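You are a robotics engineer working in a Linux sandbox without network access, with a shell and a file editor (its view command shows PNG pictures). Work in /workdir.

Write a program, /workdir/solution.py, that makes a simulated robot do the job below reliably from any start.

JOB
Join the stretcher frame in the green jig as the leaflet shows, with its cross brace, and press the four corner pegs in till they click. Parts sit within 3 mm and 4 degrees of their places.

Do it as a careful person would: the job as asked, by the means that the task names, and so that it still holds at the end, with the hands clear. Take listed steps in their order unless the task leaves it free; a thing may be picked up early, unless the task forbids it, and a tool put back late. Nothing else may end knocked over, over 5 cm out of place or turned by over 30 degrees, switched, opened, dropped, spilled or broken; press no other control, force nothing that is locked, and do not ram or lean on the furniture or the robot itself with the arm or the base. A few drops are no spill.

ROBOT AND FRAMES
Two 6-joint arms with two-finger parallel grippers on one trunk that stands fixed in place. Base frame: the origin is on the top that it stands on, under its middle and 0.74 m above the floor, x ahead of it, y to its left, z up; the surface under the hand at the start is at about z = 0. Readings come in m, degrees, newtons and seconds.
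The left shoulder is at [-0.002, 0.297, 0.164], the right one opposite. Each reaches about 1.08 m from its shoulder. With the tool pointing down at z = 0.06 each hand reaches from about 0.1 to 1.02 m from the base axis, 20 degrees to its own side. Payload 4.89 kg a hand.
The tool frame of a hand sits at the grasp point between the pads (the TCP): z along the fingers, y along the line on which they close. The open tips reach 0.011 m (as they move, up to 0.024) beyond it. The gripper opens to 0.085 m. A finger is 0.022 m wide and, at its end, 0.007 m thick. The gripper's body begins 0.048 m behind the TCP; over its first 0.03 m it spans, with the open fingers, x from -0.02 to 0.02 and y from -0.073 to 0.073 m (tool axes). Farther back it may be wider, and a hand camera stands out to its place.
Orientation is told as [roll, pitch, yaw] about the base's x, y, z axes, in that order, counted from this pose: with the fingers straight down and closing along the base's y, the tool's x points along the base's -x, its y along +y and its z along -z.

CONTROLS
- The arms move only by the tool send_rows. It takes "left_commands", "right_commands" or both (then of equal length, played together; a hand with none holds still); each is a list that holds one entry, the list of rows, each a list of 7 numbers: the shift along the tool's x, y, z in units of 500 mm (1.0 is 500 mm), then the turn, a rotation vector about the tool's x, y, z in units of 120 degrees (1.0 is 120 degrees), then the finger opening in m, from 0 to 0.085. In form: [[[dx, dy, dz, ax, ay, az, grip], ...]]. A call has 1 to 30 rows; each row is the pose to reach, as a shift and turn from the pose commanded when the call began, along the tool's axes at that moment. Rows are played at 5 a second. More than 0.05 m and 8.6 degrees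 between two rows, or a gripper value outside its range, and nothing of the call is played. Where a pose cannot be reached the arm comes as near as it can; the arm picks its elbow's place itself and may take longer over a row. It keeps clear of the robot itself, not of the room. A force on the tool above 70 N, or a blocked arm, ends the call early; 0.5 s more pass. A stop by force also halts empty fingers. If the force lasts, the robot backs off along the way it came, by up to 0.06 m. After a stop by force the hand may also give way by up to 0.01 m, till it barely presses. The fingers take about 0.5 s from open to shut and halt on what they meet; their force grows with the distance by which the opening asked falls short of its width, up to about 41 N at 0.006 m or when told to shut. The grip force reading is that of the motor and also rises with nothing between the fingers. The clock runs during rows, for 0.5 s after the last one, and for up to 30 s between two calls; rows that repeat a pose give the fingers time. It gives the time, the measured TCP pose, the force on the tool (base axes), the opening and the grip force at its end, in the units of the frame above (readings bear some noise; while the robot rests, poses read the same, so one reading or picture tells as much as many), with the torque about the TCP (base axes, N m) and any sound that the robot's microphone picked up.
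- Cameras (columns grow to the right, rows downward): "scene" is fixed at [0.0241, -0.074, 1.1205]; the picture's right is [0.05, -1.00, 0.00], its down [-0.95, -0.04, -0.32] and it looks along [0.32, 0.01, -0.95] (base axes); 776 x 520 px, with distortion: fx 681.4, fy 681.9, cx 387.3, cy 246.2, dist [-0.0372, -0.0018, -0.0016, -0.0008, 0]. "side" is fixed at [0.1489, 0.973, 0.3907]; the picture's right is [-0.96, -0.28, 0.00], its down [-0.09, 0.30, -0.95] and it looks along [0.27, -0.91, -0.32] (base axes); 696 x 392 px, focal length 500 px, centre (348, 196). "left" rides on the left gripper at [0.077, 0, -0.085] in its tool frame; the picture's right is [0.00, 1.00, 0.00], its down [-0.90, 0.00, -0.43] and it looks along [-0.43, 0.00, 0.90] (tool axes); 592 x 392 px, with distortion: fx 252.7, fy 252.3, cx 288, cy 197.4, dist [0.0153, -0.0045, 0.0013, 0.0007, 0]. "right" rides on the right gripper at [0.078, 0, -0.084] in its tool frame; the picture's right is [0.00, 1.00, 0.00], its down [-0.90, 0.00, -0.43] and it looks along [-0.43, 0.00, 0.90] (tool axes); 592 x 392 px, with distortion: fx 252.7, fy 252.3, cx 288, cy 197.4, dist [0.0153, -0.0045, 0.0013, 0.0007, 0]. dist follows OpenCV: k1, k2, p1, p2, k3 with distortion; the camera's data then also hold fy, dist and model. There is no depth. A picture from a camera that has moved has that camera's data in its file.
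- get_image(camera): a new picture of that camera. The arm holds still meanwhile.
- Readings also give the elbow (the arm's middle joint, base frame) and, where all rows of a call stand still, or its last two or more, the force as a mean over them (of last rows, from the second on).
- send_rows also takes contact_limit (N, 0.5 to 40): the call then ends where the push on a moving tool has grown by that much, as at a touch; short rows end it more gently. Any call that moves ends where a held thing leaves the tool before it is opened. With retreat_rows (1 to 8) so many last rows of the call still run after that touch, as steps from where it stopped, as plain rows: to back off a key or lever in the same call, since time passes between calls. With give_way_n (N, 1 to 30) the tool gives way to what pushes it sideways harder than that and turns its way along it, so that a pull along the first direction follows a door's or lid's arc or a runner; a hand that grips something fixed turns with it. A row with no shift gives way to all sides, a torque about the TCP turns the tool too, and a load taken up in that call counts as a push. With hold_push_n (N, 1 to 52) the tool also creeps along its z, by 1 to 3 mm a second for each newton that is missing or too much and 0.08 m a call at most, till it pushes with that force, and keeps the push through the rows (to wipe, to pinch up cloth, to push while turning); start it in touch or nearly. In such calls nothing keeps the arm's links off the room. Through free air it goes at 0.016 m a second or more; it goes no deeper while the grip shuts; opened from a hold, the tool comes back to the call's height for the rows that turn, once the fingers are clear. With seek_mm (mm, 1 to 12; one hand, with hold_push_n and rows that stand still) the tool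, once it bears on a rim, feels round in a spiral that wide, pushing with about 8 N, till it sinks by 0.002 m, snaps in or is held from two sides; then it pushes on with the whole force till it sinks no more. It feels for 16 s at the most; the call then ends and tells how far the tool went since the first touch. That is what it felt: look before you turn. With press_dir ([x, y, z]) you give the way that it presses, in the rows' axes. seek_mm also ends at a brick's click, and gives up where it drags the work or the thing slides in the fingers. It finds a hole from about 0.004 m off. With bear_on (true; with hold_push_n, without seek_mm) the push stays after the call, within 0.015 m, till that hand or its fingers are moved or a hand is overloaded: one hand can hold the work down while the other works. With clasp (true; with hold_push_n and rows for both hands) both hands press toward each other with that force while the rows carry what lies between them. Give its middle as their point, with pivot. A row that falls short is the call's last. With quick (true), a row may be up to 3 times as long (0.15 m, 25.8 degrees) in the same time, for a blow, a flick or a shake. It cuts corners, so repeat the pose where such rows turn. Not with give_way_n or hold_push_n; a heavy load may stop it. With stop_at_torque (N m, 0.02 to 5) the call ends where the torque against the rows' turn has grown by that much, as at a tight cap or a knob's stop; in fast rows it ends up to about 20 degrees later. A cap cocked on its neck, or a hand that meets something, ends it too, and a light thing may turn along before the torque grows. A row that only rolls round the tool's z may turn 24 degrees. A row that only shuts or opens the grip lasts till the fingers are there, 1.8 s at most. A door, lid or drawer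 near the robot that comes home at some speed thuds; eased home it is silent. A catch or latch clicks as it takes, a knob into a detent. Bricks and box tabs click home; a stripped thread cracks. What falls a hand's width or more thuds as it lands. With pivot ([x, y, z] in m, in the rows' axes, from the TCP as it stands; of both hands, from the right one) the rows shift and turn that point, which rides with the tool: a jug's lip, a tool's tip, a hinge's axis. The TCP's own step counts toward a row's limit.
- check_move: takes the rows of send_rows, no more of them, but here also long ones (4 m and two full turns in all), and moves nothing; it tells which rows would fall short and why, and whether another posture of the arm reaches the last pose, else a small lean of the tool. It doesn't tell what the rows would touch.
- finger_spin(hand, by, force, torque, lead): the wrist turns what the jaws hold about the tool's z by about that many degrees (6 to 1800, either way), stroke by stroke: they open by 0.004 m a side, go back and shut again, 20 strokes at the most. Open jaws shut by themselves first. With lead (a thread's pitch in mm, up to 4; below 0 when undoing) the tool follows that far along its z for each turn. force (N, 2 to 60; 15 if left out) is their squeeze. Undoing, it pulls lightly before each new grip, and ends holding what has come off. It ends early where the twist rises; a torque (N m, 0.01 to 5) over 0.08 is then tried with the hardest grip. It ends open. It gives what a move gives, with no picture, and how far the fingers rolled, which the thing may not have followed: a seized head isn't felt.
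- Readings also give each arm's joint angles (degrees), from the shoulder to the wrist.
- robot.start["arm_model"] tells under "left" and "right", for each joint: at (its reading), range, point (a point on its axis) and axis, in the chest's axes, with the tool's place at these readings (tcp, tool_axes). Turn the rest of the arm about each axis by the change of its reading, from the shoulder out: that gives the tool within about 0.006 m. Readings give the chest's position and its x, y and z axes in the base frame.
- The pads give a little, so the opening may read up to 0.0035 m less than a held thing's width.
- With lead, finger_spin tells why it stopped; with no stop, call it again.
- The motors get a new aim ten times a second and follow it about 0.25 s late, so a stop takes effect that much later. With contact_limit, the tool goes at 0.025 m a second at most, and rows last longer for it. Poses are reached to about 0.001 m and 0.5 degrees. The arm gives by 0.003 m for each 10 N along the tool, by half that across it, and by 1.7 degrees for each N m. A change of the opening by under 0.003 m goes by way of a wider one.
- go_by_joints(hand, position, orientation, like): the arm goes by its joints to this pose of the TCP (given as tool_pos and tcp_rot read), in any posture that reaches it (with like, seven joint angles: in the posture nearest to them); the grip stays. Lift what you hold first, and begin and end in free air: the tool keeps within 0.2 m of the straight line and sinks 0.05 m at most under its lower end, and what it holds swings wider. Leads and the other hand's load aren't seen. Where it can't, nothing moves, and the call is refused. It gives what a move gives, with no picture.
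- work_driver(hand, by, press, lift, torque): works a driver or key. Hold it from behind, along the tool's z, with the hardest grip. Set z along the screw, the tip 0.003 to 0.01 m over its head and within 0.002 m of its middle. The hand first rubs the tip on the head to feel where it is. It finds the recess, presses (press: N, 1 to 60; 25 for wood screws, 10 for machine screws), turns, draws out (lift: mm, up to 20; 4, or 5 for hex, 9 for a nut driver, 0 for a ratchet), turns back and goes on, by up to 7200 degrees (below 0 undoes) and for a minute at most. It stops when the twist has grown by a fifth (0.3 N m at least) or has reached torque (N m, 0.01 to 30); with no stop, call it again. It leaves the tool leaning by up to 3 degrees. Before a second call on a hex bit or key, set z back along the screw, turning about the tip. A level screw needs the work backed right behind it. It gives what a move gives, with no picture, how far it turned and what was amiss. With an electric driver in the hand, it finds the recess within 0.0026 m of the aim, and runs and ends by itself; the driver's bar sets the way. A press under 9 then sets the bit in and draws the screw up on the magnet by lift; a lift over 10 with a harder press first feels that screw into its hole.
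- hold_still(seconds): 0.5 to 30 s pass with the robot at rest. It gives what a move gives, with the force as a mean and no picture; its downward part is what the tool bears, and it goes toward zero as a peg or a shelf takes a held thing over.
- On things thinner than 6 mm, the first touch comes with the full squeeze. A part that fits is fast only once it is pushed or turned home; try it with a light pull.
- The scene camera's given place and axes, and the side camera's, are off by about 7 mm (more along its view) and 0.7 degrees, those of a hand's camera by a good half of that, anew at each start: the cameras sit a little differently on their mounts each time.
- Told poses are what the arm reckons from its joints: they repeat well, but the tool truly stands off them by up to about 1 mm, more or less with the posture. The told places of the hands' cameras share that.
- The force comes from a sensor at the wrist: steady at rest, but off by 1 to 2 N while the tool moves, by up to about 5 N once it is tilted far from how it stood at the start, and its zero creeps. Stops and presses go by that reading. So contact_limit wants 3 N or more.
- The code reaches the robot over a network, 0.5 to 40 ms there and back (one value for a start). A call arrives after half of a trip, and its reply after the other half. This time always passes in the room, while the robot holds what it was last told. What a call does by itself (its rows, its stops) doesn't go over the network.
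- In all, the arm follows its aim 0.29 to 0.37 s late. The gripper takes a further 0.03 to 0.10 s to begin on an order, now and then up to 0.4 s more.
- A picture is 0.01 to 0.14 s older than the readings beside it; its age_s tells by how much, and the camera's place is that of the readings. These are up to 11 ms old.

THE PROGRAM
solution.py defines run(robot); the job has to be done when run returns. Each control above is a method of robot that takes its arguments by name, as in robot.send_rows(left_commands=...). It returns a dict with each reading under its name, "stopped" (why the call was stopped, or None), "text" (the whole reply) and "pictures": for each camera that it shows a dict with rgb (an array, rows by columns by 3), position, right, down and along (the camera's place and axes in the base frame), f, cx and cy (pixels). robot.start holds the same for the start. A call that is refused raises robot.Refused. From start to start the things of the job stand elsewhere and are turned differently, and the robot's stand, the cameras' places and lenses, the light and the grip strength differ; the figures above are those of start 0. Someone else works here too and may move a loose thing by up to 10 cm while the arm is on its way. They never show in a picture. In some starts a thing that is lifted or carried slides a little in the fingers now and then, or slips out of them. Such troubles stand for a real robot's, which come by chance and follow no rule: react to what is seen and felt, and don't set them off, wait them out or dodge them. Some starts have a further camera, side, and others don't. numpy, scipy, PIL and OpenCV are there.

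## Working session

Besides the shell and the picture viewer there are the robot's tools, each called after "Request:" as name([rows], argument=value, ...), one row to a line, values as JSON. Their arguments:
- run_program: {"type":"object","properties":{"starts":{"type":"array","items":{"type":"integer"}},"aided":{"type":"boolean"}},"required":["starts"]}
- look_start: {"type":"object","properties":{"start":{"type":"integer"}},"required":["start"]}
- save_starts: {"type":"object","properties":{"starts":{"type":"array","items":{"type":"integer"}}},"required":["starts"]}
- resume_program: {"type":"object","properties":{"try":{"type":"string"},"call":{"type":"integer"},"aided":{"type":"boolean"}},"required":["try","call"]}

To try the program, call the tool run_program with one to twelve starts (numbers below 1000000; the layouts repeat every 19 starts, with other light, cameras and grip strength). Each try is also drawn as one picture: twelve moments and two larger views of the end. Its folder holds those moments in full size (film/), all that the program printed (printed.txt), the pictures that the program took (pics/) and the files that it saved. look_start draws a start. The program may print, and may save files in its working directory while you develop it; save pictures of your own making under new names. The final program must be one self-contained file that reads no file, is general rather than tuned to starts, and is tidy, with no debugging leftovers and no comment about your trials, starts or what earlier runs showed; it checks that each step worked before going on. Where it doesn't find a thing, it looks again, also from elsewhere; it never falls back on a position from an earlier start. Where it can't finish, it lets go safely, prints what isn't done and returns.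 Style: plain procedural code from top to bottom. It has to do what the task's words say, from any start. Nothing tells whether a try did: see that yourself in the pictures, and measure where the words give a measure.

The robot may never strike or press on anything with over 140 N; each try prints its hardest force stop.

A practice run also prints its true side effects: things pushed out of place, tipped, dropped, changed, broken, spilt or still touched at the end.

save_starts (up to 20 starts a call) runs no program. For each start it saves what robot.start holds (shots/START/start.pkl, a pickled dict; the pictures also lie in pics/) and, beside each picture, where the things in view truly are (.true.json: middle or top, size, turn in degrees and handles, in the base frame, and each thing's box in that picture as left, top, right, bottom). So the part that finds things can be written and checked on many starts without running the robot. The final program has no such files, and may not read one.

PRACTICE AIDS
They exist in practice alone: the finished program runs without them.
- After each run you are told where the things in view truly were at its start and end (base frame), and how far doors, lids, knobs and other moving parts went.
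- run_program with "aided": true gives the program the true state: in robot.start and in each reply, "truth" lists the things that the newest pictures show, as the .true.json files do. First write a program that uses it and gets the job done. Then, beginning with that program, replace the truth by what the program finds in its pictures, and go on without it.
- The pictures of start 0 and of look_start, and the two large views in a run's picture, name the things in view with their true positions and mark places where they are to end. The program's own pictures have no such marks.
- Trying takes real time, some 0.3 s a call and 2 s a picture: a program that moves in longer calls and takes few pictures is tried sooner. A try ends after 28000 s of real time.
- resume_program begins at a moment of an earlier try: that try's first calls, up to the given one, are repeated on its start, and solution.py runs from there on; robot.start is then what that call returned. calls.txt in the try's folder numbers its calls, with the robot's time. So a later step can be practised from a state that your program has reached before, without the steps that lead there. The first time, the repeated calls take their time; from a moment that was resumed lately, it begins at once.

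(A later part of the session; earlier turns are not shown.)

```bash
cd /workdir; cat src/p6*.py src/p7*.py
```

```text
# ---------------------------------------------------------------- choosing grasps
# A grasp is the tool's pose in the part's frame, the width between the pads, and a cost.

def pad_pose(width, pitch, lowest, corner=0.0):
    """The tool coming down z, pitched about its closing line, with its lowest corner at a height."""
    slant = np.sin(np.radians(pitch))
    rise = 0.011 * abs(slant) - corner * abs(slant)
    return (shift(z=lowest + rise) @ turn("y", pitch) @ shift(x=-corner * np.sign(slant))
            @ DOWN @ shift(z=-fingertip_reach(width)))


def bar_grasps(shape):
    half_length, half_width, half_height = shape.bounds[1]
    offsets = (-0.05, -0.035, 0.035, 0.05, -0.075, 0.075) if shape is LONG_BAR else (-0.012, -0.03, -0.052, 0.012, 0.03, 0.052)
    grasps = []
    for roll, offset, pitch, depth in product((0, 90, 180, 270), offsets, (0, -15, 15, -30, 30), (0.0145, 0.0085)):
        top, width = (half_width, 2 * half_height) if roll % 180 else (half_height, 2 * half_width)
        tool = turn("x", roll) @ shift(x=offset) @ pad_pose(width, pitch, top - depth)
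        x, _, z = apply(inverse(tool), (LAP * (shape is LONG_BAR) - half_length, 0, 0)) - (0.077, 0, -0.085)
        end_out_of_sight = x > 0.17 * z
        cost = abs(offset) * 10 + abs(pitch) / 25 + 1.5 * (depth < 0.012) + 3 * end_out_of_sight
        grasps.append(Record(pose=tool, width=width, cost=cost))
    return grasps


def peg_grasps():
    head, shaft = 2 * HEAD_RADIUS, 2 * SHAFT_RADIUS
    grasps = [Record(pose=pad_pose(head, pitch, 0.002, abs(pitch) / 6000), width=head, cost=abs(pitch) / 15)
              for pitch in (0, -10, 10, -20, 20, -30, 30)]
    grasps += [Record(pose=pad_pose(head, pitch, -0.0048), width=head, cost=4.0) for pitch in (-55, 55)]
    grasps += [Record(pose=turn("y", 180) @ pad_pose(shaft, pitch, 0.004, abs(pitch) / 6000), width=shaft, cost=abs(pitch) / 15)
               for pitch in (0, -15, 15, -30, 30)]
    for side, (slope, pitch, offset, cost) in product((-1, 1), ((0, 0, 0.0145, 0), (0, 7, 0.0145, 1.5), (PEG_SLOPE, 0, 0.0155, 4))):
        tool = turn("y", side * (90 - slope)) @ shift(x=side * offset) @ pad_pose(shaft, side * pitch, -0.0058)
        grasps.append(Record(pose=tool, width=shaft, cost=cost))
    lying = [(offset, 0, 0.0055, 1.0) for offset in (-0.002, 0.0055, 0.013)] + [(0.0055, 0, 0.002, 7.0)]
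    lying += [(0.0055, pitch, 0.0062, 5.0) for pitch in (-35, -20, 20, 35)]
    for side, slope, (offset, pitch, depth, cost) in product((-1, 1), (0, PEG_SLOPE), lying):
        tool = turn("y", side * (90 - slope)) @ shift(x=-side * offset) @ pad_pose(head, pitch, -depth, abs(pitch) / 4500)
        grasps.append(Record(pose=tool, width=head, cost=cost + slope / 20))
    return grasps


MEETING_GAP, MEETING_COST, TIGHT_COST = 0.09, 7.0, 12.0
GRASPS = {shape.name: peg_grasps() if shape is PEG else bar_grasps(shape) for shape, _ in PART_COUNTS}


def same_poses(shape, place):
    """The poses in which the shape fills the same space."""
    return place @ np.array([turn("z", angle) for angle in range(0, 360, 15 if shape is PEG else 180)])


def gripper_points(opening):
    boxes = gripper_boxes(opening)
    fingers = boxes[:, 1, 2] > -0.001
    return np.concatenate([surface_points(boxes[fingers], 0.007), surface_points(boxes[~fingers], 0.018),
                           surface_points(WRIST_AND_CAMERA, 0.018)])


def finger_room(tools, opening, things):
    """For each pose of the tool, how far the gripper stays from the table and the things."""
    return distance_to_things(apply(tools, gripper_points(opening)), things).min(axis=-1)


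def raised(tool, height):
    """The tool drawn up by a height, square to its closing line so that the fingers pass the part."""
    way = unit(UP - tool[..., 2:3, 1] * tool[..., :3, 1])
    lifted = np.array(tool)
    lifted[..., :3, 3] += way * (height / np.maximum(way[..., 2], 0.5))[..., None]
    return lifted


def over(tool):
    """The pose above a grasp from which the tool can travel."""
    return raised(tool, np.maximum(TRAVEL_HEIGHT + 0.04 - tool[..., 2, 3], 0.04))


def access_costs(world, hand, shape, grasp, tools, things):
    """For each pose of the tool, the cost of coming down to it with that grasp, and the opening for it."""
    costs, openings = np.full(len(tools), np.inf), np.zeros(len(tools))
    chosen = np.flatnonzero((tools[:, 2, 2] < -0.55) & ~np.isnan(postures_for(hand, tools)).any(axis=1))
    if not len(chosen):
        return costs, openings
    ways = np.array([tools[chosen], raised(tools[chosen], np.full(len(chosen), 0.02)), over(tools[chosen])])
    postures, load = postures_for(hand, ways), thing(shape, inverse(grasp.pose))
    rooms = [spare_room(world, hand, postures, aside, load, opening=grasp.width + 0.014).reshape(3, -1).min(axis=0)
             for aside in (RESTING, FOLDED)]
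    room = np.maximum(*rooms)
    base = (1.5 * (rooms[0] < 0.002) + TIGHT_COST * (room < 0.002) + 40 * np.maximum(0.025 - room, 0) + 3 * (1 + tools[chosen, 2, 2])
            + 0.002 * np.abs(postures[:len(chosen), 5]) + 3 * np.maximum(-MIRROR[hand][1, 1] * tools[chosen, 1, 3], 0))
    fine = room > -0.008
    for refused in world.refused[hand]:
        fine &= ~(np.abs(postures[:len(chosen)] - refused).max(axis=1) < 10)
    for play_each_side, penalty in ((0.007, 0), (0.003, 1.5)) if fine.any() else ():
        opening = grasp.width + 2 * play_each_side
        clear = finger_room(ways[:2, fine], opening, things).min(axis=0)
        cost = np.where(clear > 0.001, base[fine] + penalty + 400 * np.maximum(0.003 - clear, 0), np.inf)
        better = cost < costs[chosen[fine]]
        costs[chosen[fine][better]], openings[chosen[fine][better]] = cost[better], opening
    return costs, openings


def best_access(world, hand, shape, grasp, places, things):
    """The cheapest way to hold a part with that grasp at one of the places, or None."""
    poses = np.concatenate([same_poses(shape, place) for place in places])
    costs, openings = access_costs(world, hand, shape, grasp, poses @ grasp.pose, things)
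    best = costs.argmin()
    if np.isinf(costs[best]):
        return None
    return Record(hand=hand, grasp=grasp, pose=poses[best], opening=openings[best], cost=costs[best] + grasp.cost,
                  place=best * len(places) // len(poses))


def accesses(world, hand, shape, places, things):
    options = [best_access(world, hand, shape, grasp, places, things) for grasp in GRASPS[shape.name]]
    return sorted((option for option in options if option), key=lambda option: option.cost)


def gripper_thing(tool, opening):
    return thing(make_shape("gripper", np.concatenate([gripper_boxes(opening), WRIST_AND_CAMERA]), []), tool)


def plan_meeting(world, giver, shape, held, takings, failures=0):
    """Where the giver should hold the part out, and how the other hand should take it; or None."""
    taker, generator, best = OTHER[giver], np.random.default_rng(failures), None
    blocker = [gripper_thing(shift(z=1) @ held.pose @ shift(z=-back), held.width + 0.012) for back in (0, 0.03)]
    pairs = []
    for taking in takings:
        grasps = same_poses(shape, np.eye(4))[::3 if shape is PEG else 1] @ taking.grasp.pose
        ways = shift(z=1) @ np.array([grasps @ shift(z=-back) for back in (0, 0.03, 0.06)])
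        clear = finger_room(ways, taking.grasp.width + 0.014, blocker).min(axis=0)
        pairs += [(taking.cost + 60 * max(0.02 - room, 0), taking.grasp, grasp)
                  for room, grasp in zip(clear, grasps) if room > 0.004]
    count = 5000
    poses = np.tile(np.eye(4), (count, 1, 1))
    poses[:, :3, :3] = Rotation.from_quat(generator.normal(size=(count, 4))).as_matrix()
    poses[:, :3, 3] = generator.uniform((-0.17, -0.25, 0.12), (0.05, 0.25, 0.3), (count, 3)) + world.board.pose[:3, 3]
    for cost, grasp, taken in sorted(pairs, key=lambda pair: pair[0])[:10]:
        postures = [postures_for(hand, poses @ tool @ shift(z=-back))
                    for hand, tool in ((giver, held.pose), (taker, taken)) for back in (0, MEETING_GAP)]
        fine = np.flatnonzero(((np.array(postures) > JOINT_LOW) & (np.array(postures) < JOINT_HIGH)).all(axis=(0, 2)))[:200]
        if not len(fine):
            continue
        gives, takes = [each[fine] for each in postures[:2]], [each[fine] for each in postures[2:]]
        room = np.min([spare_room(world, giver, each, takes[0], thing(shape, inverse(held.pose)), True) for each in gives]
                      + [spare_room(world, taker, each, gives[0], thing(shape, inverse(taken)), True) for each in takes], axis=0)
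        lowest = np.min([arm_spheres(hand, each, 0.05)[0][:, 20:, 2].min(axis=1)
                         for hand, group in ((giver, gives), (taker, takes)) for each in group], axis=0)
        effort = np.abs(gives[0] - RESTING).sum(axis=1) + np.abs(takes[0] - RESTING).sum(axis=1)
        total = cost + 60 * np.maximum(0.03 - room, 0) + 0.003 * effort + 6 * poses[fine, 2, 3]
        total += failures * generator.random(len(total))
        total[(room < 0.003) | (lowest < TRAVEL_HEIGHT + 0.045)] = np.inf
        if total.min() < (best.cost if best else np.inf):
            best = Record(cost=total.min(), pose=poses[fine[total.argmin()]], taken=taken, width=grasp.width)
    return best


def plan_pick(world, part, places):
    """How to pick the part up: best so that it can go straight to a place, else by way of the other hand.

    Failing both, any grasp will do to put it down elsewhere. None if there is no grasp at all.
    The more tries have failed, the more freely another grasp is chosen.
    """
    things = known_things(world, part)
    picks = [pick for hand in HANDS for pick in accesses(world, hand, part.shape, [part.pose], things)]
    for pick, chance in zip(picks, np.random.default_rng(part.tries).random(len(picks))):
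        pick.cost += chance * (part.tries - 1) * 2
    picks.sort(key=lambda pick: pick.cost)
    placings = {hand: accesses(world, hand, part.shape, places, things) if places and picks else [] for hand in HANDS}
    direct = [(pick.cost + placing.cost, pick) for pick in picks for placing in placings[pick.hand]
              if placing.grasp is pick.grasp]
    cost, best = min(direct, key=lambda option: option[0], default=(np.inf, picks[0] if picks else None))
    for pick in picks[:12]:
        if pick.cost + MEETING_COST < cost and plan_meeting(world, pick.hand, part.shape, pick.grasp, placings[OTHER[pick.hand]]):
            return pick
    return best


def plan_press(world, points, pitches, things, way=(0, 0, 0)):
    """The hand and its pose to press with closed fingers on one of the points and draw it along the way; or None."""
    options = []
    for hand, (rank, point), pitch in product(HANDS, enumerate(points), pitches):
        press = Record(pose=pad_pose(0.0, pitch, 0.0), width=0.0)
        tools = same_poses(PEG, shift(*point)) @ press.pose
        effort = np.nan_to_num(np.abs(postures_for(hand, tools) - posture(world, hand)).sum(axis=1) / 150)
        costs = access_costs(world, hand, PEG, press, tools, things)[0]
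        if np.any(way):
            costs = np.maximum(costs, access_costs(world, hand, PEG, press, shift(*way) @ tools, things)[0])
        costs += effort + abs(pitch) / 6 + 2 * rank
        options.append(Record(cost=costs.min(), hand=hand, tool=tools[costs.argmin()], way=way))
    best = min(options, key=lambda option: option.cost)
    return best if np.isfinite(best.cost) else None


def ways_to_drag(world, part, things):
    """Level shifts on which the part meets nothing; first those that give it the most room near the jig.

    A part that has long been stuck may graze things and push pegs aside.
    """
    stuck = part.tries > 4
    things = [item for item in things if not (stuck and item.shape is PEG)]

    def room(points):
        return np.minimum(distance_to_room(world, points), length(np.abs(points[..., :2]) - ARM_BASE[:2]) - 0.08)

    def gaps(points):
        return np.minimum(distance_to_things(points, things), room(points))

    points, middle = apply(part.pose, part.shape.surface) + 0.003 * UP, part.pose[:3, 3]
    angles = [*(heading(world.board.pose) + np.arange(0, 360, 15)), heading(part.pose), heading(part.pose) + 180]
    distances = (0.05, 0.07) if part.shape is PEG else (0.02, 0.035, 0.05, 0.08, 0.14, 0.2)
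    ways = np.array([radial(angle) * distance for angle, distance in product(angles, distances)])
    tightest = np.min([gaps(points + share * ways[:, None]) for share in (0.1, 0.2, 0.4, 0.6, 0.8, 1)], axis=(0, 2))
    ways = ways[(tightest > min(gaps(points).min() - 0.001, 0) - 0.002 * stuck) & on_the_table(world, middle + ways)]
    spine = apply(part.pose, np.outer(np.linspace(-0.6, 0.6, 5) * part.shape.bounds[1, 0], (1, 0, 0))) - 0.003 * UP
    round_it = np.concatenate([spine + radial(angle) * radius for angle in range(0, 360, 30) for radius in (0.02, 0.028, 0.036)])
    worth = (gaps(round_it + ways[:, None]) > 0.001).mean(axis=1) + 4 * room(points + ways[:, None]).clip(max=0.08).mean(axis=1)
    worth -= 0.7 * length(middle + ways - world.jig.pose[:3, 3]) + 0.5 * length(ways)
    return ways[np.argsort(-worth + np.random.default_rng(part.tries).normal(0, 0.003 * part.tries, len(ways)))]


def plan_drag(world, part):
    """How to bring the part to where it can be gripped, or else to where it has more room.

    The closed fingers press on a bar and draw it; a peg they push from behind.
    """
    things, points = known_things(world, part), apply(part.pose, part.shape.surface)
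    spine = apply(part.pose, np.outer(np.array([0, -0.3, 0.3, -0.6, 0.6]) * part.shape.bounds[1, 0], (1, 0, 0)))
    spots = [(*spot, points[length(points[:, :2] - spot) < 0.014, 2].max()) for spot in spine[:, :2]]
    ways = ways_to_drag(world, part, things)[:30]
    freeing = (way for way in ways if any(access.cost < TIGHT_COST for hand in HANDS for access in
                                          accesses(world, hand, part.shape, [shift(*way) @ part.pose], things)))
    for group in (islice(freeing, 4), ways[:4], ways[4:]):
        drags = []
        for rank, way in enumerate(group):
            if part.shape is PEG:
                spots = (*part.pose[:2, 3], points[:, 2].min() + 0.003) - np.outer((0.022, 0.028, 0.034), unit(way))
            drag = plan_press(world, spots, (0, -12, 12, -30, 30, -45, 45), things + [part] * (part.shape is PEG), way)
            drags += [(drag.cost + 1.5 * rank, drag)] if drag else []
        if drags:
            return min(drags, key=lambda option: option[0])[1]
    raise Setback("no hand can get at the %s" % part.shape.name)


# ---------------------------------------------------------------- picking up, passing on, putting down
# The pose of a held part is relative to the tool.

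TOUCH = 5.0
PADS = shift(z=0.017)
SLIDES = np.array([shift(x / 1000, 0, z / 1000) @ PADS @ turn("y", angle) @ inverse(PADS)
                   for x, z, angle in product(range(-30, 31, 3), range(-9, 13, 3), range(-30, 31, 3))])
BAR_IN_HAND = np.array([0.002, 0.0003, 0.001, 0.003, 0.015, 0.003])
PEG_IN_HAND = np.array([0.001, 0.0003, 0.0006, 0.003, 0.012, 0.003])


def move_freely(world, hand, goal):
    """A slow straight move on which nothing should be touched."""
    if move_straight(world, hand, goal, step=0.02, contact_limit=TOUCH):
        raise Setback("the %s hand was stopped: %s" % (hand, world.readings["stopped"]))


def is_gripping(world, hand, width):
    return -0.004 < finger_gap(world, hand) - width < 0.003


def grip(world, hand, part, width):
    """Shuts the fingers on the part, or opens them again if it is not between them."""
    opening = world.opening[hand]
    set_opening(world, hand, 0)
    if not is_gripping(world, hand, width):
        dbg("grip gap", finger_gap(world, hand), width)
        set_opening(world, hand, opening)
        raise Setback("the fingers did not get the %s" % part.shape.name)
    world.held[hand] = Record(shape=part.shape, pose=inverse(tool_pose(world, hand)) @ part.pose, width=width,
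                              tries=part.tries, failures=0)


def let_go(world, hand, opening):
    """Opens the fingers, and returns the part with the pose in which it was left."""
    held, world.held[hand] = world.held[hand], None
    part = thing(held.shape, tool_pose(world, hand) @ held.pose)
    part.tries = held.tries
    set_opening(world, hand, opening)
    return part


def grasp_of(held):
    return Record(pose=inverse(held.pose), width=held.width, cost=0.0)


def squared(place):
    """A held part's pose, centred between the pads and flat against them."""
    axis = place[:3, np.abs(place[1, :3]).argmax()]
    rotation = Rotation.align_vectors([(0, 1, 0)], [axis * np.sign(axis[1])])[0].as_matrix()
    return pose(place[:3, 3] * (1, 0, 1), rotation @ place[:3, :3])


def fit_in_hand(view, held):
    """Fits the part from where it sat and from where it may have slid to. Returns the best share and pose."""
    shape, slid, fits = held.shape.close_up, view.pose @ SLIDES @ squared(held.pose), []
    for guess in [view.pose @ squared(held.pose), *slid[np.argsort(-rough_scores([view], shape, slid))[:4]]]:
        part, pads = thing(shape, guess), Record(pose=view.pose @ PADS)
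        adjust([view], [part], [], [([pads, part], PEG_IN_HAND if shape is PEG else BAR_IN_HAND)], (6, 4, 3, 2, 2))
        share, count = agreement([view], part, [])
        share = share * count / (count + 3) + (0 if fits else 0.12 if shape is PEG else 0.05)
        place = inverse(view.pose) @ part.pose
        distance, angle = apart(inverse(place) @ PADS, inverse(held.pose) @ PADS)
        fits.append((share - (shape is PEG) * min(12 * distance + 0.004 * angle, 0.2), share, place))
    dbg("held", view.number, np.round([f[1] for f in fits], 2), count, tw(max(fits, key=lambda fit: fit[0])[2] @ inverse(held.pose), PADS))
    return max(fits, key=lambda fit: fit[0])[1:]


def measure_held(world, hand):
    """Finds how the part sits between the fingers, and returns a picture from where the tool stands.

    Edges behind the part can mimic a slide, so one counts only if it shows from a little aside too.
    """
    held, start = world.held[hand], tool_pose(world, hand)
    asides = start @ np.array([shift(x, y, -0.03) for x, y in product((-0.012, 0.012), repeat=2)])
    asides = asides[np.argsort(-spare_room(world, hand, postures_for(hand, asides), meeting=True))]
    views, places = [], [squared(held.pose)]
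    for aside in asides:
        views.append(take_view(world, hand, close=True))
        if not is_gripping(world, hand, held.width):
            raise Setback("the %s has slipped" % held.shape.name)
        share, place = fit_in_hand(views[-1], held)
        changes = [apart(inverse(place) @ PADS, inverse(other) @ PADS) for other in places]
        if share > (0.6 if len(views) == 1 else 0.5) and any(distance < 0.0025 and angle < 3 for distance, angle in changes):
            held.pose = place
            if len(views) > 1:
                move_freely(world, hand, start)
            return views[0]
        places.append(place)
        move_freely(world, hand, aside if len(views) < len(asides) else start)
    raise Setback("the %s cannot be made out between the fingers" % held.shape.name)


def rise(world, hand):
    """Draws the tool up to where it can travel."""
    if move_straight(world, hand, over(tool_pose(world, hand)), step=0.015):
        raise Setback("the %s hand was stopped: %s" % (hand, world.readings["stopped"]))


def rise_both(world):
    for hand in HANDS:
        if tool_pose(world, hand)[2, 3] < TRAVEL_HEIGHT + 0.035:
            rise(world, hand)


def drag_clear(world, part):
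    """Slides a part that cannot be gripped where it lies to where it has more room."""
    drag = plan_drag(world, part)
    hand, start, way = drag.hand, drag.tool, shift(*drag.way)
    dbg("drag", part.shape.name, part.pose[:3, 3], drag.way, hand, start[:3, 3], start[:3, 2].round(2), "cost %.1f" % drag.cost)
    set_opening(world, hand, 0)
    travel(world, hand, over(start), [start, way @ start])
    if part.shape is PEG:
        move_freely(world, hand, start)
        move_straight(world, hand, way @ start, step=0.01, contact_limit=8)
    elif move_straight(world, hand, shift(z=-0.011) @ start, step=0.02, contact_limit=TOUCH):
        start = tool_pose(world, hand)
        play(world, hand, [start] * 4 + poses_between(start, way @ start, 0.005),
             hold_push_n=5, press_dir=(-start[2, :3]).tolist())
    dbg("dragged", (tool_pose(world, hand) - start)[:3, 3], world.readings[hand + "_ft_force"])
    part.pose = shift(*(tool_pose(world, hand) - start)[:2, 3]) @ part.pose
    rise(world, hand)


def pick_up(world, part, pick):
    hand, grasp, part.pose = pick.hand, pick.grasp.pose, pick.pose
    dbg("pick", part.shape.name, part.pose[:3, 3], part.pose[2, :3].round(2), "fit %.2f" % part.fit, hand, "cost %.1f" % pick.cost, pick.opening)
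    set_opening(world, hand, pick.opening)
    travel(world, hand, over(part.pose @ grasp), [part.pose @ grasp])
    before = part.pose  # dbg(
    share, count = refit([take_view(world, hand)], part, known_things(world, part), lying_spread(part) * 0.1, (4, 3, 2))
    dbg("hover %.2f" % share, count, tw(inverse(before) @ part.pose))
    if share < 0.45 and count > 12:
        raise Setback("the %s is no longer where it was" % part.shape.name)
    move_exactly(world, hand, over(part.pose @ grasp))
    move_freely(world, hand, part.pose @ grasp)
    grip(world, hand, part, pick.grasp.width)
    world.loose = [other for other in world.loose if other is not part]
    rise(world, hand)


def hand_over(world, giver, meeting):
    """The other hand takes the part with a grasp in which it can be joined."""
    taker, held, back = OTHER[giver], world.held[giver], shift(z=-MEETING_GAP)
    giving = meeting.pose @ inverse(held.pose)
    dbg("meet", meeting.pose[:3, 3], postures_for(giver, giving).round(), postures_for(taker, meeting.pose @ meeting.taken).round())
    travel(world, giver, giving @ back, [giving])
    world.opening[taker] = meeting.width + 0.014
    go_to_posture(world, taker, postures_for(taker, meeting.pose @ meeting.taken @ back)[0])
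    try:
        move_freely(world, giver, giving)
        measure_held(world, giver)
        part = thing(held.shape, tool_pose(world, giver) @ held.pose)
        part.tries, fingers = held.tries, gripper_thing(tool_pose(world, giver), held.width)
        for gap in (0.03, 0.0):
            before = part.pose  # dbg(
            view = take_view(world, taker, close=True)
            refit([view], part, [fingers], ANY_WAY * 0.12, (6, 4, 3, 2))
            dbg("taker sees", np.round(agreement([view], part, [fingers]), 2), tw(inverse(before) @ part.pose))
            move_freely(world, taker, part.pose @ meeting.taken @ shift(z=-gap))
        grip(world, taker, part, meeting.width)
        dbg("forces", world.readings["left_ft_force"], world.readings["right_ft_force"])
        let_go(world, giver, held.width + 0.012)
    finally:
        for hand in sorted(HANDS, key=lambda hand: world.held[hand] is not None):
            move_straight(world, hand, tool_pose(world, hand) @ back, step=0.015)
    go_to_posture(world, giver, RESTING)


def free_places(world, shape, stance):
    """Poses in which the shape would rest, turned like the stance, with room round it."""
    corners = apply(stance, shape.surface)
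    footprint = surface_points([box(*(np.abs(corners[:, :2]).max(axis=0) + 0.012), 0)], 0.016)
    spots = np.array([world.board.pose @ shift(x, y, z) @ turn("z", angle) for x, y, z, angle in
                      product(np.arange(-0.1, 0.21, 0.05), np.arange(-0.5, 0.56, 0.05), (0, -BOARD_HEIGHT), range(0, 360, 45))])
    points = apply(spots, footprint)
    free = (on_the_table(world, points) & (np.abs(distance_to_things(points, known_things(world))) < 0.002)
            & (distance_to_things(points + 0.012 * UP, known_things(world)) > 0.011)).all(axis=1)
    spots = spots[free][np.argsort(length(spots[free][:, :3, 3] - world.jig.pose[:3, 3]), kind="stable")[:60]]
    return spots @ shift(z=-corners[:, 2].min()) @ stance


def put_down(world, hand):
    """Lays the held part on a free spot, the right way up if the grasp allows."""
    held = world.held[hand]
    as_held = pose(rotation=(DOWN @ held.pose)[:3, :3])
    for stance in [turn("x", roll) for roll in (0, 90, 180, 270)] + [as_held]:
        places = free_places(world, held.shape, stance)[::3 if held.shape is PEG else 1]
        access = len(places) and best_access(world, hand, held.shape, grasp_of(held), places, known_things(world))
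        if access:
            tool = access.pose @ access.grasp.pose
            dbg("put down at", access.pose[:3, 3], access.pose[2, :3])
            travel(world, hand, over(tool), [tool])
            move_straight(world, hand, shift(z=-0.003) @ tool, step=0.02, contact_limit=3)
            world.loose.append(let_go(world, hand, access.opening))
            return rise(world, hand)
    raise Setback("there is no place to put the %s down" % held.shape.name)


def recover(world):
    """After a setback: notes what has left the fingers and brings the hands up."""
    world.readings = world.robot.hold_still(seconds=1.0)
    for hand in HANDS:
        if world.held[hand] and not is_gripping(world, hand, world.held[hand].width):
            part = let_go(world, hand, world.held[hand].width + 0.012)
            world.lost.append(part)
            world.frame_in_doubt = bool(world.joined)
            print("The %s has left the fingers." % part.shape.name)
    rise_both(world)
```

```bash
cd /workdir; cat src/p8*.py; cat build.py; cat lib.py; cat dbg_common.py
```

```text
# ---------------------------------------------------------------- joining the frame

MOST_IDLE_STEPS, MOST_FAILURES, HOVER, PEG_STANDING = 40, 3, 0.022, 0.0085
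SEATS = {LONG_BAR.name: [shift(0, y * (CORNER_Y + 0.0001), BAR_HEIGHT / 2) for y in (-1, 1)],
         BRACE.name: [shift(0, 0, BAR_HEIGHT / 2) @ turn("z", 90)],
         SHORT_BAR.name: [shift(x * CORNER_X, 0, BAR_HEIGHT / 2) @ turn("z", 90) for x in (-1, 1)],
         PEG.name: [shift(x * CORNER_X, y * CORNER_Y, BAR_HEIGHT) for x, y in product((-1, 1), repeat=2)]}
JOINTS = {LONG_BAR.name: (-CORNER_X - 0.0002, 0, CORNER_X + 0.0002), SHORT_BAR.name: (-CORNER_Y, CORNER_Y)}
FRAME_FROM_CLOSE = np.array([0.004, 0.004, 0.0006, 0.003, 0.003, 0.02])
IN_ITS_SEAT = np.array([0.0006, 0.0006, FIXED, FIXED, FIXED, 0.005])
BAR_NUDGES = ((0, 0), (0.7, 0), (-0.7, 0), (0, 0.7), (0, -0.7), (1, 1), (-1, -1), (1, -1), (-1, 1))
PEG_FORCES = (14, 19, 26)
PEG_NUDGES = ((0, 0), (1.2, 0), (-1.2, 0), (0, 1), (0, -1), (2.4, 0), (-2.4, 0))


def free_seats(world, shape):
    """The seats for that shape, relative to the jig, in which no part sits yet."""
    return [seat for seat in SEATS[shape.name] if not any(part.seat is seat for part in world.joined)]


def next_shape(world):
    return next((shape for shape, _ in PART_COUNTS if free_seats(world, shape)), None)


def is_seated(world, part, seat, may_stand=0.0):
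    """Whether the part is in the seat, or at most by may_stand above it."""
    error = to_twist(nearest_turn(inverse(world.jig.pose @ seat) @ part.pose, np.eye(4)))
    error[2] -= np.clip(error[2], 0, may_stand)
    if part.shape is PEG:
        return length(error[:3]) < 0.0025 and part.pose[2, 2] > 0.985
    return length(error[:3]) < 0.0025 and np.degrees(length(error[3:] * (0.5, 1, 1))) < 2.5


def landing(frame, shape, seat):
    """The seat's pose, moved to suit the bars that are there. The frame is the jig and the joined parts."""
    if shape is LONG_BAR:
        return frame[0].pose @ seat
    back = inverse(frame[0].pose @ seat)
    joints = np.array([apply(back @ bar.pose, (x, 0, 0)) for bar in frame for x in JOINTS.get(bar.shape.name, ())])
    ends = [joints[length(joints[:, :2] - (x, 0)) < 0.01].mean(axis=0)
            for x in ((0,) if shape is PEG else (-CORNER_Y, CORNER_Y))]
    skew = np.degrees((ends[-1][1] - ends[0][1]) / (2 * CORNER_Y))
    return frame[0].pose @ seat @ shift(*np.mean(ends, axis=0)[:2]) @ turn("z", skew)


def follow_the_jig(world):
    """Brings the pose of the jig, with all that is in it, up to date. Returns two close views of it."""
    frame, wider = [world.jig, *world.joined], []
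    for _ in range(3):
        views = look_from_two_sides(world, patch(world.jig.pose, 0.125, 0.1), 0.19)
        adjust(views, frame, frame + world.loose, [(frame, ON_ITS_FACE * 0.3)], (6, 4, 3, 2))
        dbg("jig", views[0].number, world.jig.pose[:3, 3], "%.1f" % heading(world.jig.pose), np.round(agreement(views, world.jig, frame + world.loose), 2))
        if agreement(views, world.jig, frame + world.loose)[0] > 0.5:
            return views
        wider += [*views, look_at(world, patch(world.jig.pose, 0.25, 0.25), 0.35, views), take_view(world, "scene")]
        moved = nearest_turn(find_jig(wider).pose, world.jig.pose) @ inverse(world.jig.pose)
        for item in frame:
            item.pose = moved @ item.pose
        adjust(wider, [world.jig], frame, [(frame, ON_ITS_FACE)], (14, 9, 6, 4, 3, 2))
    raise Setback("the jig cannot be made out")


def tool_for(world, hand, place):
    """The tool's pose that brings the held part to the place, provided that there is room for it."""
    held = world.held[hand]
    tool = place @ inverse(held.pose)
    release = shift(z=PEG_STANDING * (held.shape is PEG)) @ tool
    if np.isinf(access_costs(world, hand, held.shape, grasp_of(held), release[None], known_things(world))[0][0]):
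        raise Setback("the %s has slid in the fingers" % held.shape.name)
    return tool


def aim(world, hand, seat, spin):
    """Hovers over the seat till part and frame line up in one picture. Returns the tool's pose for the seat."""
    held = world.held[hand]
    for _ in range(4):
        view = measure_held(world, hand)
        frame = [thing(item.shape, item.pose) for item in (world.jig, *world.joined)]
        others = [*frame, *world.loose, thing(held.shape, view.pose @ held.pose)]
        adjust([view], frame, others, [(frame, FRAME_FROM_CLOSE)], (6, 4, 3, 2))
        dbg("frame", tw(inverse(world.jig.pose) @ frame[0].pose), np.round([agreement([view], item, others) for item in frame], 2).tolist())
        matches = np.array([agreement([view], item, others) for item in frame])
        if matches[:, 0] @ matches[:, 1] < 0.5 * matches[:, 1].sum() or apart(frame[0].pose, world.jig.pose)[0] > 0.003:
            world.frame_in_doubt = True
            raise Setback("the jig is not where it was")
        if held.shape is PEG:
            adjust([view], frame[1:], others, [([bar], IN_ITS_SEAT) for bar in frame if bar.shape is SHORT_BAR], (3, 2))
        tool = tool_for(world, hand, landing(frame, held.shape, seat) @ spin)
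        distance, angle = apart(view.pose, shift(z=HOVER) @ tool)
        dbg("correction", tw(inverse(view.pose) @ shift(z=HOVER) @ tool))
        move_exactly(world, hand, shift(z=HOVER) @ tool)
        if distance < 0.003 and angle < 1.5:
            return tool
    raise Setback("the %s does not line up" % held.shape.name)


def lower(world, hand, tool, force):
    """Lowers the tool to the pose, or till it meets that force. Returns how far above the pose it ends."""
    move_straight(world, hand, shift(z=-0.002) @ tool, step=0.003, contact_limit=force)
    dbg("lowered", ((tool_pose(world, hand) - tool)[:3, 3] * 1000).round(1), world.readings[hand + "_ft_force"], world.readings[hand + "_moment"], str(world.readings["stopped"])[:18], world.readings.get("heard"))
    if world.held[hand] and not is_gripping(world, hand, world.held[hand].width):
        raise Setback("the %s has slipped" % world.held[hand].shape.name)
    return tool_pose(world, hand)[2, 3] - tool[2, 3]


def set_in(world, hand, seat, spin):
    """Lowers the held part into its seat, trying a little to each side where it meets a rim."""
    held = world.held[hand]
    for ahead, aside in PEG_NUDGES if held.shape is PEG else BAR_NUDGES:
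        measure_held(world, hand)
        move_freely(world, hand, shift(z=HOVER) @ tool_for(world, hand, world.jig.pose @ seat @ spin))
        tool = aim(world, hand, seat, spin)
        tool = pose((ahead * np.cross(UP, tool[:3, 1]) + aside * tool[:3, 1]) / 1000) @ tool
        move_exactly(world, hand, shift(z=HOVER - 0.003) @ tool)
        force, may_stand = (8, 0.0105) if held.shape is PEG else (TOUCH, 0.0035)
        if lower(world, hand, tool, force) < may_stand:
            return
        rise(world, hand)
    world.frame_in_doubt, held.failures = True, MOST_FAILURES
    raise Setback("the %s does not go into its seat" % held.shape.name)


def press_home(world, part):
    """Presses on the part with closed fingers. Tells whether it clicks or is felt to be all the way down."""
    is_peg = part.shape is PEG
    top = (0, 0, HEAD_HEIGHT) if is_peg else (0.03 * (part.shape is LONG_BAR), 0, BAR_HEIGHT / 2)
    press = plan_press(world, apply(part.pose, [top]), (0, -12, 12), known_things(world, part))
    if press is None:
        raise Setback("no hand can press on the %s" % part.shape.name)
    hand, tool = press.hand, press.tool
    set_opening(world, hand, 0)
    travel(world, hand, over(tool), [tool])
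    move_exactly(world, hand, shift(z=0.016 if is_peg else HOVER) @ tool)
    for force in PEG_FORCES if is_peg else (TOUCH,):
        world.heard = ""
        height = lower(world, hand, shift(z=-0.008) @ tool, force) - 0.008
        part.clicked = is_peg and (part.clicked or "snap" in world.heard)
        is_down = -0.003 < height < (0.0005 if is_peg else 0.0016)
        if part.clicked or (is_down and force != PEG_FORCES[0]):
            break
        move_straight(world, hand, shift(z=height + 0.006) @ tool)
    rise(world, hand)
    return part.clicked or is_down


def add_to_frame(world, part, seat):
    """Notes that the part sits in that seat, and presses it home."""
    place = landing([world.jig, *world.joined], part.shape, seat)
    part.pose, part.seat = nearest_turn(place, part.pose), seat
    part.clicked, part.home = part.shape is PEG and "snap" in world.heard, False
    world.loose = [other for other in world.loose if other is not part]
    world.joined.append(part)
    world.frame_in_doubt, world.refused = True, {hand: [] for hand in HANDS}
    rise_both(world)
    part.home = press_home(world, part)


def join_held(world, hand, seat, access):
    spin = pose(rotation=(inverse(world.jig.pose @ seat) @ access.pose)[:3, :3])
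    tool, world.heard = world.jig.pose @ seat @ spin @ access.grasp.pose, ""
    dbg("place", hand, seat[:3, 3], "cost %.1f" % access.cost, access.opening, postures_for(hand, tool).round())
    travel(world, hand, over(tool), [tool])
    set_in(world, hand, seat, spin)
    add_to_frame(world, let_go(world, hand, access.opening), seat)


def is_pinned(world, part):
    """Whether a peg has clicked home at the part."""
    return any(peg.clicked and box_distance(apply(inverse(part.pose), peg.pose[:3, 3]), part.shape.bounds[None]) < 0.005
               for peg in world.joined)


def check_frame(world):
    """Measures the joined parts from two sides. One that is not in its seat counts as loose again."""
    for hand in HANDS:
        if world.held[hand]:
            go_to_posture(world, hand, RESTING)
    views, frame = follow_the_jig(world), [world.jig, *world.joined]
    adjust(views, frame, frame + world.loose, [([view], POSE_SPREAD * 2) for view in views], (3, 2))
    for part in world.joined[::-1]:
        trial, others = thing(part.shape, part.pose), known_things(world, part)
        share, count = refit(views, trial, others, ANY_WAY * 0.2, (6, 4, 3, 2))
        seat = world.jig.pose @ part.seat  # dbg(
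        dbg("check", views[0].number, part.shape.name, "%.2f" % share, count, tw(inverse(seat) @ nearest_turn(trial.pose, seat)))
        if not (is_pinned(world, part) or part.home and share > 0.45 and is_seated(world, trial, part.seat)):
            world.joined, part.pose = [other for other in world.joined if other is not part], trial.pose
            world.loose.append(part)
            print("A %s is not in its seat." % part.shape.name)
        elif part.shape is not PEG:
            refit(views, part, others, IN_ITS_SEAT * (3, 3, 1, 1, 1, 3), (3, 2))
    world.frame_in_doubt = False


def lies_in_the_jig(world, part):
    points = apply(inverse(world.jig.pose) @ part.pose, part.shape.surface)
    return box_distance(points, box(0.13, 0.105, (0, 0.1))[None]).min() < 0


def fetch_part(world, shape, seats, places):
    """Picks up a part of that shape, or first one that lies in the jig in the way."""
    wanted = [part for part in world.loose if part.shape is shape or lies_in_the_jig(world, part)]
    if not wanted:
        return search_everywhere(world, shape)
    part = look_closely(world, min(wanted, key=lambda part: part.tries - 100 * lies_in_the_jig(world, part)
                                   + length(part.pose[:3, 3] - world.jig.pose[:3, 3])))
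    if part is None:
        return None
    for seat in seats:
        if part.shape is shape and is_seated(world, part, seat, 0.011 * (shape is PEG)) and part.tries % 4 in (1, 2):
            world.heard = ""
            return add_to_frame(world, part, seat)
    due_to_drag = part.tries % 4 == 0 and not lies_in_the_jig(world, part)
    for _ in range(6):
        pick = None if due_to_drag else plan_pick(world, part, places if part.shape is shape else [])
        try:
            return pick_up(world, part, pick) if pick else drag_clear(world, part)
        except NoWay:
            continue
    raise Setback("no arm has a way to the %s" % part.shape.name)


def take_next_step(world, shape):
    """Fetches a part of that shape, or brings the one that is held nearer to being joined."""
    seats = free_seats(world, shape)
    places = [world.jig.pose @ seat @ shift(z=PEG_STANDING * (shape is PEG)) for seat in seats]
    hand = next((hand for hand in HANDS if world.held[hand]), None)
    if hand is None and world.lost:
        return search_for_lost(world)
    if hand is None:
        return fetch_part(world, shape, seats, places)
    held = world.held[hand]
    held.failures += 1
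    if held.shape is not shape or held.failures > MOST_FAILURES:
        return put_down(world, hand)
    measure_held(world, hand)
    access = best_access(world, hand, shape, grasp_of(held), places, known_things(world))
    if access:
        return join_held(world, hand, seats[access.place], access)
    takings = accesses(world, OTHER[hand], shape, places, known_things(world))
    meeting = plan_meeting(world, hand, shape, grasp_of(held), takings, held.failures - 1)
    return hand_over(world, hand, meeting) if meeting else put_down(world, hand)


def withdraw(world):
    """Lays down what is still held, and takes both hands away from the work."""
    for hand in HANDS * 2:
        try:
            rise_both(world)
            if world.held[hand]:
                put_down(world, hand)
            if apart(tool_pose(world, hand), arm_links(hand, RESTING)[0][0])[0] > 0.02:
                go_to_posture(world, hand, RESTING)
        except (Setback, world.robot.Refused) as trouble:
            print("While withdrawing: %s." % trouble)


def run(robot):
    world = Record(robot=robot, readings=robot.start, opening=dict.fromkeys(HANDS, WIDE_OPEN),
                   held=dict.fromkeys(HANDS), heard="", joined=[], loose=[], lost=[], room_margin=0.035,
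                   refused={hand: [] for hand in HANDS}, calibration=[], surveyed=False, frame_in_doubt=False)
    world.mounts = {camera: told_mount(world, camera) for camera in (*HANDS, "scene")}
    restore(world)  # dbg(
    troubled, most_joined, idle_steps = False, 0, 0
    while idle_steps < MOST_IDLE_STEPS:
        idle_steps = 0 if len(world.joined) > most_joined else idle_steps + 1
        most_joined = max(most_joined, len(world.joined))
        checkpoint(world)  # dbg(
        try:
            if troubled:
                recover(world)
            troubled = False
            if not world.calibration:
                world.calibration = learn_the_room(world)
            elif not world.surveyed:
                survey(world, world.calibration, 0.3)
                world.surveyed = True
            elif world.frame_in_doubt:
                check_frame(world)
            elif next_shape(world):
                take_next_step(world, next_shape(world))
            else:
                break
        except (Setback, robot.Refused, ValueError) as trouble:
            print("Setback: %s." % trouble)
            dbg(_tb.format_exc() if not isinstance(trouble, Setback) else "")
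            troubled = True
    withdraw(world)
    for shape, count in PART_COUNTS:
        if free_seats(world, shape):
            print("Not done: %d of %d %ss not joined." % (len(free_seats(world, shape)), count, shape.name))
    if not next_shape(world):
        print("The frame is joined, and its four pegs are pressed home.")"""build.py [final | RUNDIR checkpoint]"""
import sys,glob,pickle,base64,re
src=''.join(open(f).read() for f in sorted(glob.glob('/workdir/src/p*.py')))
if sys.argv[1:]==['final']:
    out=[]; dedent=None
    for l in src.split('\n'):
        if dedent is not None:
            out.append(l[4:]); dedent=None; continue
        if 'dbg(' in l:
            continue
        out.append(l)
    src='\n'.join(out).rstrip()+'\n'
else:
    src+=open('/workdir/dbg_common.py').read()
    if len(sys.argv)>2:
        ck=pickle.load(open('/workdir/runs/%s/log2.pkl'%sys.argv[1],'rb'))[1][int(sys.argv[2])]
        src+='_RESUME=%r\n'%base64.b64encode(pickle.dumps(ck['state']))
        print('t',ck['t'])
        for l in open('/workdir/runs/%s/calls.txt'%sys.argv[1]):
            if any(abs(float(x)-ck['t'])<0.06 for x in re.findall(r'\d+\.\d+',l)[:2]): print(l.rstrip()[:150])
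open('/workdir/solution.py','w').write(src); compile(src,'s','exec'); print(len(src.split('\n')),'lines')
import glob as _g
exec(''.join(open(f).read() for f in sorted(_g.glob('/workdir/src/p*.py'))))
np.set_printoptions(precision=4,suppress=True,linewidth=200)
def blank(readings):
    return Record(robot=None,readings=readings,opening={h:0.085 for h in HANDS},held={h:None for h in HANDS},heard='',mounts={},joined=[],loose=[],lost=[],refused={h:[] for h in HANDS},room_margin=0.015)
def draw(view,items,scale=1.5,others=None):
    im=np.clip(view.rgb[:,:,::-1]*(0.6+0.4*view.free[...,None]),0,255).astype(np.uint8)
    im=cv2.resize(im,None,fx=scale,fy=scale,interpolation=cv2.INTER_CUBIC)
    for it in items:
        m=match_edges(view,it,items if others is None else others,2)
        if not m: continue
        px=project(view,apply(it.pose,m.points)); ok=m.trust*np.exp(-(m.offsets/1.3)**4)>0.5
        for p,o in zip(px,ok): cv2.circle(im,tuple(((p+0.5)*scale-0.5).round().astype(int).tolist()),1,(255,255,0) if o else (0,0,255),-1)
    return im
def sheet(ims,cols,path='/workdir/tmp/a.png'):
    h=max(i.shape[0] for i in ims); w=max(i.shape[1] for i in ims)
    ims=[cv2.copyMakeBorder(i,0,h-i.shape[0],0,w-i.shape[1],0) for i in ims]
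    while len(ims)%cols: ims.append(ims[0]*0)
    cv2.imwrite(path,np.vstack([np.hstack(ims[i:i+cols]) for i in range(0,len(ims),cols)]))
import pickle,time,truth as TR
def load(path):
    L,mounts,poses,rw,fw=pickle.load(open(path+'/log.pkl','rb'))[:5]
    w=blank(None); w.mounts={k:Record(pose=p) for k,p in mounts.items()}
    w.jig=thing(JIG,poses['jig']); w.board=thing(BOARD,poses['board']); w.leaflet=thing(LEAFLET,poses['leaflet']); w.right_wall=rw; w.far_wall=fw
    V=[]
    for k,l in enumerate(L):
        w.readings=l['rd']; p=dict(l['pic']); p['rgb']=cv2.imdecode(np.frombuffer(l['png'],np.uint8),1)
        V.append(make_view(w,l['cam'],p)); V[-1].number=k
    return w,V
NAMES={'long bar':'long stretcher bar','short bar':'short stretcher bar','cross brace':'cross brace','peg':'corner peg'}
def compare(parts,s):
    T=[t for t in TR.truth(s%19) if t['name'] in NAMES.values()]
    for p in parts:
        c=apply(p.pose,p.shape.bounds.mean(0)); t=min(T,key=lambda t:length(c-t['centre'])+(t['name']!=NAMES[p.shape.name])*0.01); t['hit']=1
        e=(c-t['centre'])*1000; tilt=np.degrees(np.arccos(np.clip(p.pose[2,2],-1,1)))
        bad=length(e)>3 or abs(tilt-t['tilt'])>8 or t['name']!=NAMES[p.shape.name]
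        print('  ','BAD' if bad else '   ',p.shape.name,c.round(3),'err',e.round(1),'tilt',round(tilt),t['tilt'],'fit',round(getattr(p,'fit',0),2))
    for t in T:
        if 'hit' not in t: print('   MISSED',t['name'],t['centre'],t['tilt'])
def true_world(s):
    st=TR.start(s); w=blank(st); w.lost=[]; T=TR.truth(s); g=lambda n:[t for t in T if t['name']==n]
    w.robot=Record(start=st); w.mounts={c:told_mount(w,c) for c in st['pictures']}
    b=np.array((g('stretcher work board') or [dict(centre=[.359,.098,0])])[0]['centre']); l=(g('stretcher leaflet') or [dict(centre=[.634,.133])])[0]['centre']; j=g('stretcher jig')[0]
    w.board=thing(BOARD,shift(b[0],b[1],.014)); w.jig=thing(JIG,shift(*j['centre'][:2],.034)@turn('z',j['yaw']))
    w.leaflet=thing(LEAFLET,shift(l[0]-.0965,l[1],.005)@turn('y',30)); w.right_wall=b[1]-.635; w.far_wall=b[0]+.375
    for t in T:
        for sh,_ in PART_COUNTS:
            if NAMES[sh.name]!=t['name']: continue
            P=shift(*t['centre'])@turn('z',t['yaw']); opts=[P@turn(a,k*t['tilt']) for a in ('x','y') for k in (1,-1)]
            if sh is PEG: opts=[o@shift(z=.0025) for o in opts]
            if t['tilt']==90: opts=opts[:2]
            def bad(o): return abs(distance_to_things(apply(o,sh.surface),[w.board,w.jig]).min())
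            p=thing(sh,min(opts,key=bad)); lay_flat(w,p); p.true=t; w.loose.append(p)
    return w

_SH={s.name:s for s in (LONG_BAR,SHORT_BAR,BRACE,PEG,JIG,BOARD,LEAFLET)}
_pk=pickle
_d=open('/workdir/dbg_common.py').read()
exec(_d[_d.index('def tw('):_d.index('def _rd(')])
_cache={}
def log2(run):
    if run not in _cache: _cache[run]=pickle.load(open('/workdir/runs/%s/log2.pkl'%run,'rb'))
    return _cache[run]
def world_at(run,k,ck=False):
    e=log2(run)[1 if ck else 0][k]; w=blank(e['rd']); _unstate(w,e['state']); return w
def view_of(run,k,mounts=None):
    l=log2(run)[0][k]; w=world_at(run,k)
    if mounts: w.mounts=mounts
    p=dict(l['pic']); p['rgb']=cv2.imdecode(np.frombuffer(l['png'],np.uint8),1)
    v=make_view(w,l['cam'],p,l.get('close',any(w.held.values()) and l['cam']!='scene')); v.number=k; return v
def things_at(run,k):
    w=world_at(run,k)
    return [x for x in [w.board,w.jig]+w.joined+w.loose if x]+[thing(h.shape,tool_pose(w,n)@h.pose) for n,h in w.held.items() if h]
def show(run,ks,cols=2,scale=1.3,marks=True):
    ims=[]
    for k in ks:
        im=draw(view_of(run,k),things_at(run,k) if marks else [],scale); cv2.putText(im,str(k),(5,20),0,0.7,(255,255,255),2); ims.append(im)
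    sheet(ims,cols)
def dbg(*a): print('   ',*a)
def crop(run,k,point,items=None,half=55,scale=4,gamma=0.8,text=''):
    v=view_of(run,k); im=draw(v,items or [],scale,[]); im=cv2.copyMakeBorder(im,*[half*scale]*4,0)
    c=(np.clip(project(v,np.array(point,float)[None])[0],0,np.array(v.free.shape[::-1])-1)*scale).astype(int)
    im=im[c[1]:c[1]+2*half*scale,c[0]:c[0]+2*half*scale].copy(); im=(255*(im/255)**gamma).astype(np.uint8)
    cv2.putText(im,'%s %d %s %s'%(run[4:],k,v.camera,text),(5,20),0,0.55,(255,255,0),2); return im


# ======== development only
import pickle as _pk, time as _tm, base64 as _b64, traceback as _tb
np.set_printoptions(precision=4,suppress=True,linewidth=200)
_LOG=[]; _CK=[]; _W=[None]; _T0=_tm.process_time()
_SH={s.name:s for s in (LONG_BAR,SHORT_BAR,BRACE,PEG,JIG,BOARD,LEAFLET)}
import builtins as _bi
_F=open('dbg.txt','w')
def _say(*a): _bi.print(*a,file=_F,flush=True)
def print(*a):
    _say(*a)
    if not str(a[0]).startswith(('==','real','cpu')): _bi.print(*[str(x)[:200] for x in a])
def dbg(*a): _say('   [%.0f]'%(_W[0].readings['t'] if _W[0] else 0),*a)
def tw(m,at=np.eye(4)):
    t=to_twist(inverse(at)@m@at); return 'mm %s deg %s'%((t[:3]*1000).round(1),np.degrees(t[3:]).round(1))
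def _dump(x):
    if x is None: return None
    d=dict(vars(x)); d['shape']=x.shape.name
    if 'seat' in d: d['seat']=[k for k,s in enumerate(SEATS[x.shape.name]) if s is x.seat][0]
    return d
def _undump(d):
    if d is None: return None
    x=Record(**d); x.shape=_SH[d['shape']]
    if 'seat' in d: x.seat=SEATS[d['shape']][d['seat']]
    return x
def _state(w):
    d={k:v for k,v in vars(w).items() if k not in('robot','calibration','readings','held','mounts','joined','loose','jig','board','leaflet')}
    d['lost']=[_dump(x) for x in w.lost]
    d.update(held={h:_dump(x) for h,x in w.held.items()},mounts={k:m.pose for k,m in w.mounts.items()},joined=[_dump(x) for x in w.joined],loose=[_dump(x) for x in w.loose])
    d.update({k:_dump(getattr(w,k,None)) for k in('jig','board','leaflet')})
    return _pk.loads(_pk.dumps(d))
def _unstate(w,d):
    vars(w).update(_pk.loads(_pk.dumps(d)))
    w.held={h:_undump(x) for h,x in d['held'].items()}; w.mounts={k:Record(pose=p) for k,p in d['mounts'].items()}
    w.joined=[_undump(x) for x in d['joined']]; w.loose=[_undump(x) for x in d['loose']]; w.lost=[_undump(x) for x in d.get('lost',[])]
    for k in('jig','board','leaflet'): setattr(w,k,_undump(d[k]))
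def _rd(w): return {k:x for k,x in w.readings.items() if k not in('pictures','arm_model','text')}
def restore(world):
    _W[0]=world
    if _RESUME: world.surveyed=True; world.calibration=[1]; _unstate(world,_pk.loads(_b64.b64decode(_RESUME)))
    return bool(_RESUME)
def checkpoint(world):
    _CK.append(dict(t=world.readings['t'],state=_state(world),rd=_rd(world)))
    if len(_CK)>_MAXSTALL and len(_CK[-_MAXSTALL]['state']['joined'])>=len(world.joined): raise RuntimeError('stalled')
    print('== checkpoint',len(_CK)-1,'t',world.readings['t'],'cpu %.0f'%(_tm.process_time()-_T0),'pics',len(_LOG),'joined',len(world.joined),'loose',len(world.loose),{h:x.shape.name for h,x in world.held.items() if x})
_make_view=make_view
def make_view(world,camera,picture,close):
    v=_make_view(world,camera,picture,close); v.number=len(_LOG)
    _LOG.append(dict(close=close,cam=camera,pic={k:x for k,x in picture.items() if k!='rgb'},png=cv2.imencode('.png',np.asarray(picture['rgb']))[1].tobytes(),rd=_rd(world),state=_state(world)))
    return v
_told=told_mount
def told_mount(world,camera): return None if _RESUME else _told(world,camera)
_play=play
def play(world,hand,tools,**options):
    a=tool_pose(world,hand)
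    try: r=_play(world,hand,tools,**options)
    except Setback:
        print('PLAY-SHORT',world.readings['text'][:700].replace('\n',' | ')); raise
    d=apart(tool_pose(world,hand),tools[-1])
    if (r and not options) or (not r and (d[0]>0.007 or d[1]>1)):
        print('PLAY',hand,len(tools),'short by',np.round(d,4),'joints',world.readings[hand+'_joint angles'],'other',posture(world,OTHER[hand]).round(),'\n  ',world.readings['stopped'])
    if world.readings.get('heard') and 'snap' not in str(world.readings.get('heard')): dbg('HEARD',world.readings['heard'])
    return r
_agrees=robot_agrees
def robot_agrees(world,hand,tools,then):
    r=_agrees(world,hand,tools,then)
    if not r:
        some=[tools[k] for k in np.unique(np.linspace(0,len(tools)-1,26).round().astype(int))]+list(then)
        dbg('ROBOT DISAGREES',hand,len(some),len(then),postures_for(hand,np.array(some))[::9].round().tolist(),posture(world,OTHER[hand]).round(),world.robot.check_move(**as_rows(world,hand,tool_pose(world,hand),some))['text'].split('(',1)[-1][:200])
        _DIS.append(1)
        if len(_DIS)>_MAXDIS: raise RuntimeError('too many')
    return r
_run=run
_TIMES={}
class _Timed:
    def __init__(s,r): s.r=r; s.start=r.start; s.Refused=r.Refused
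    def __getattr__(s,n):
        def f(**k):
            t=_tm.time()
            try: return getattr(s.r,n)(**k)
            finally: e=_TIMES.setdefault(n,[0,0]); e[0]+=1; e[1]+=round(_tm.time()-t,2)
        return f
def run(robot):
    t0=_tm.time()
    try: _run(_Timed(robot))
    finally:
        print('real %.0f'%(_tm.time()-t0),{k:(a,round(b)) for k,(a,b) in _TIMES.items()},_tm.strftime('%H:%M:%S',_tm.gmtime(t0)))
        _pk.dump((_LOG,_CK),open('log2.pkl','wb')); print('cpu',_tm.process_time()-_T0,'pics',len(_LOG))
_RESUME=None; _DIS=[]; _MAXDIS=70; _MAXSTALL=30
```

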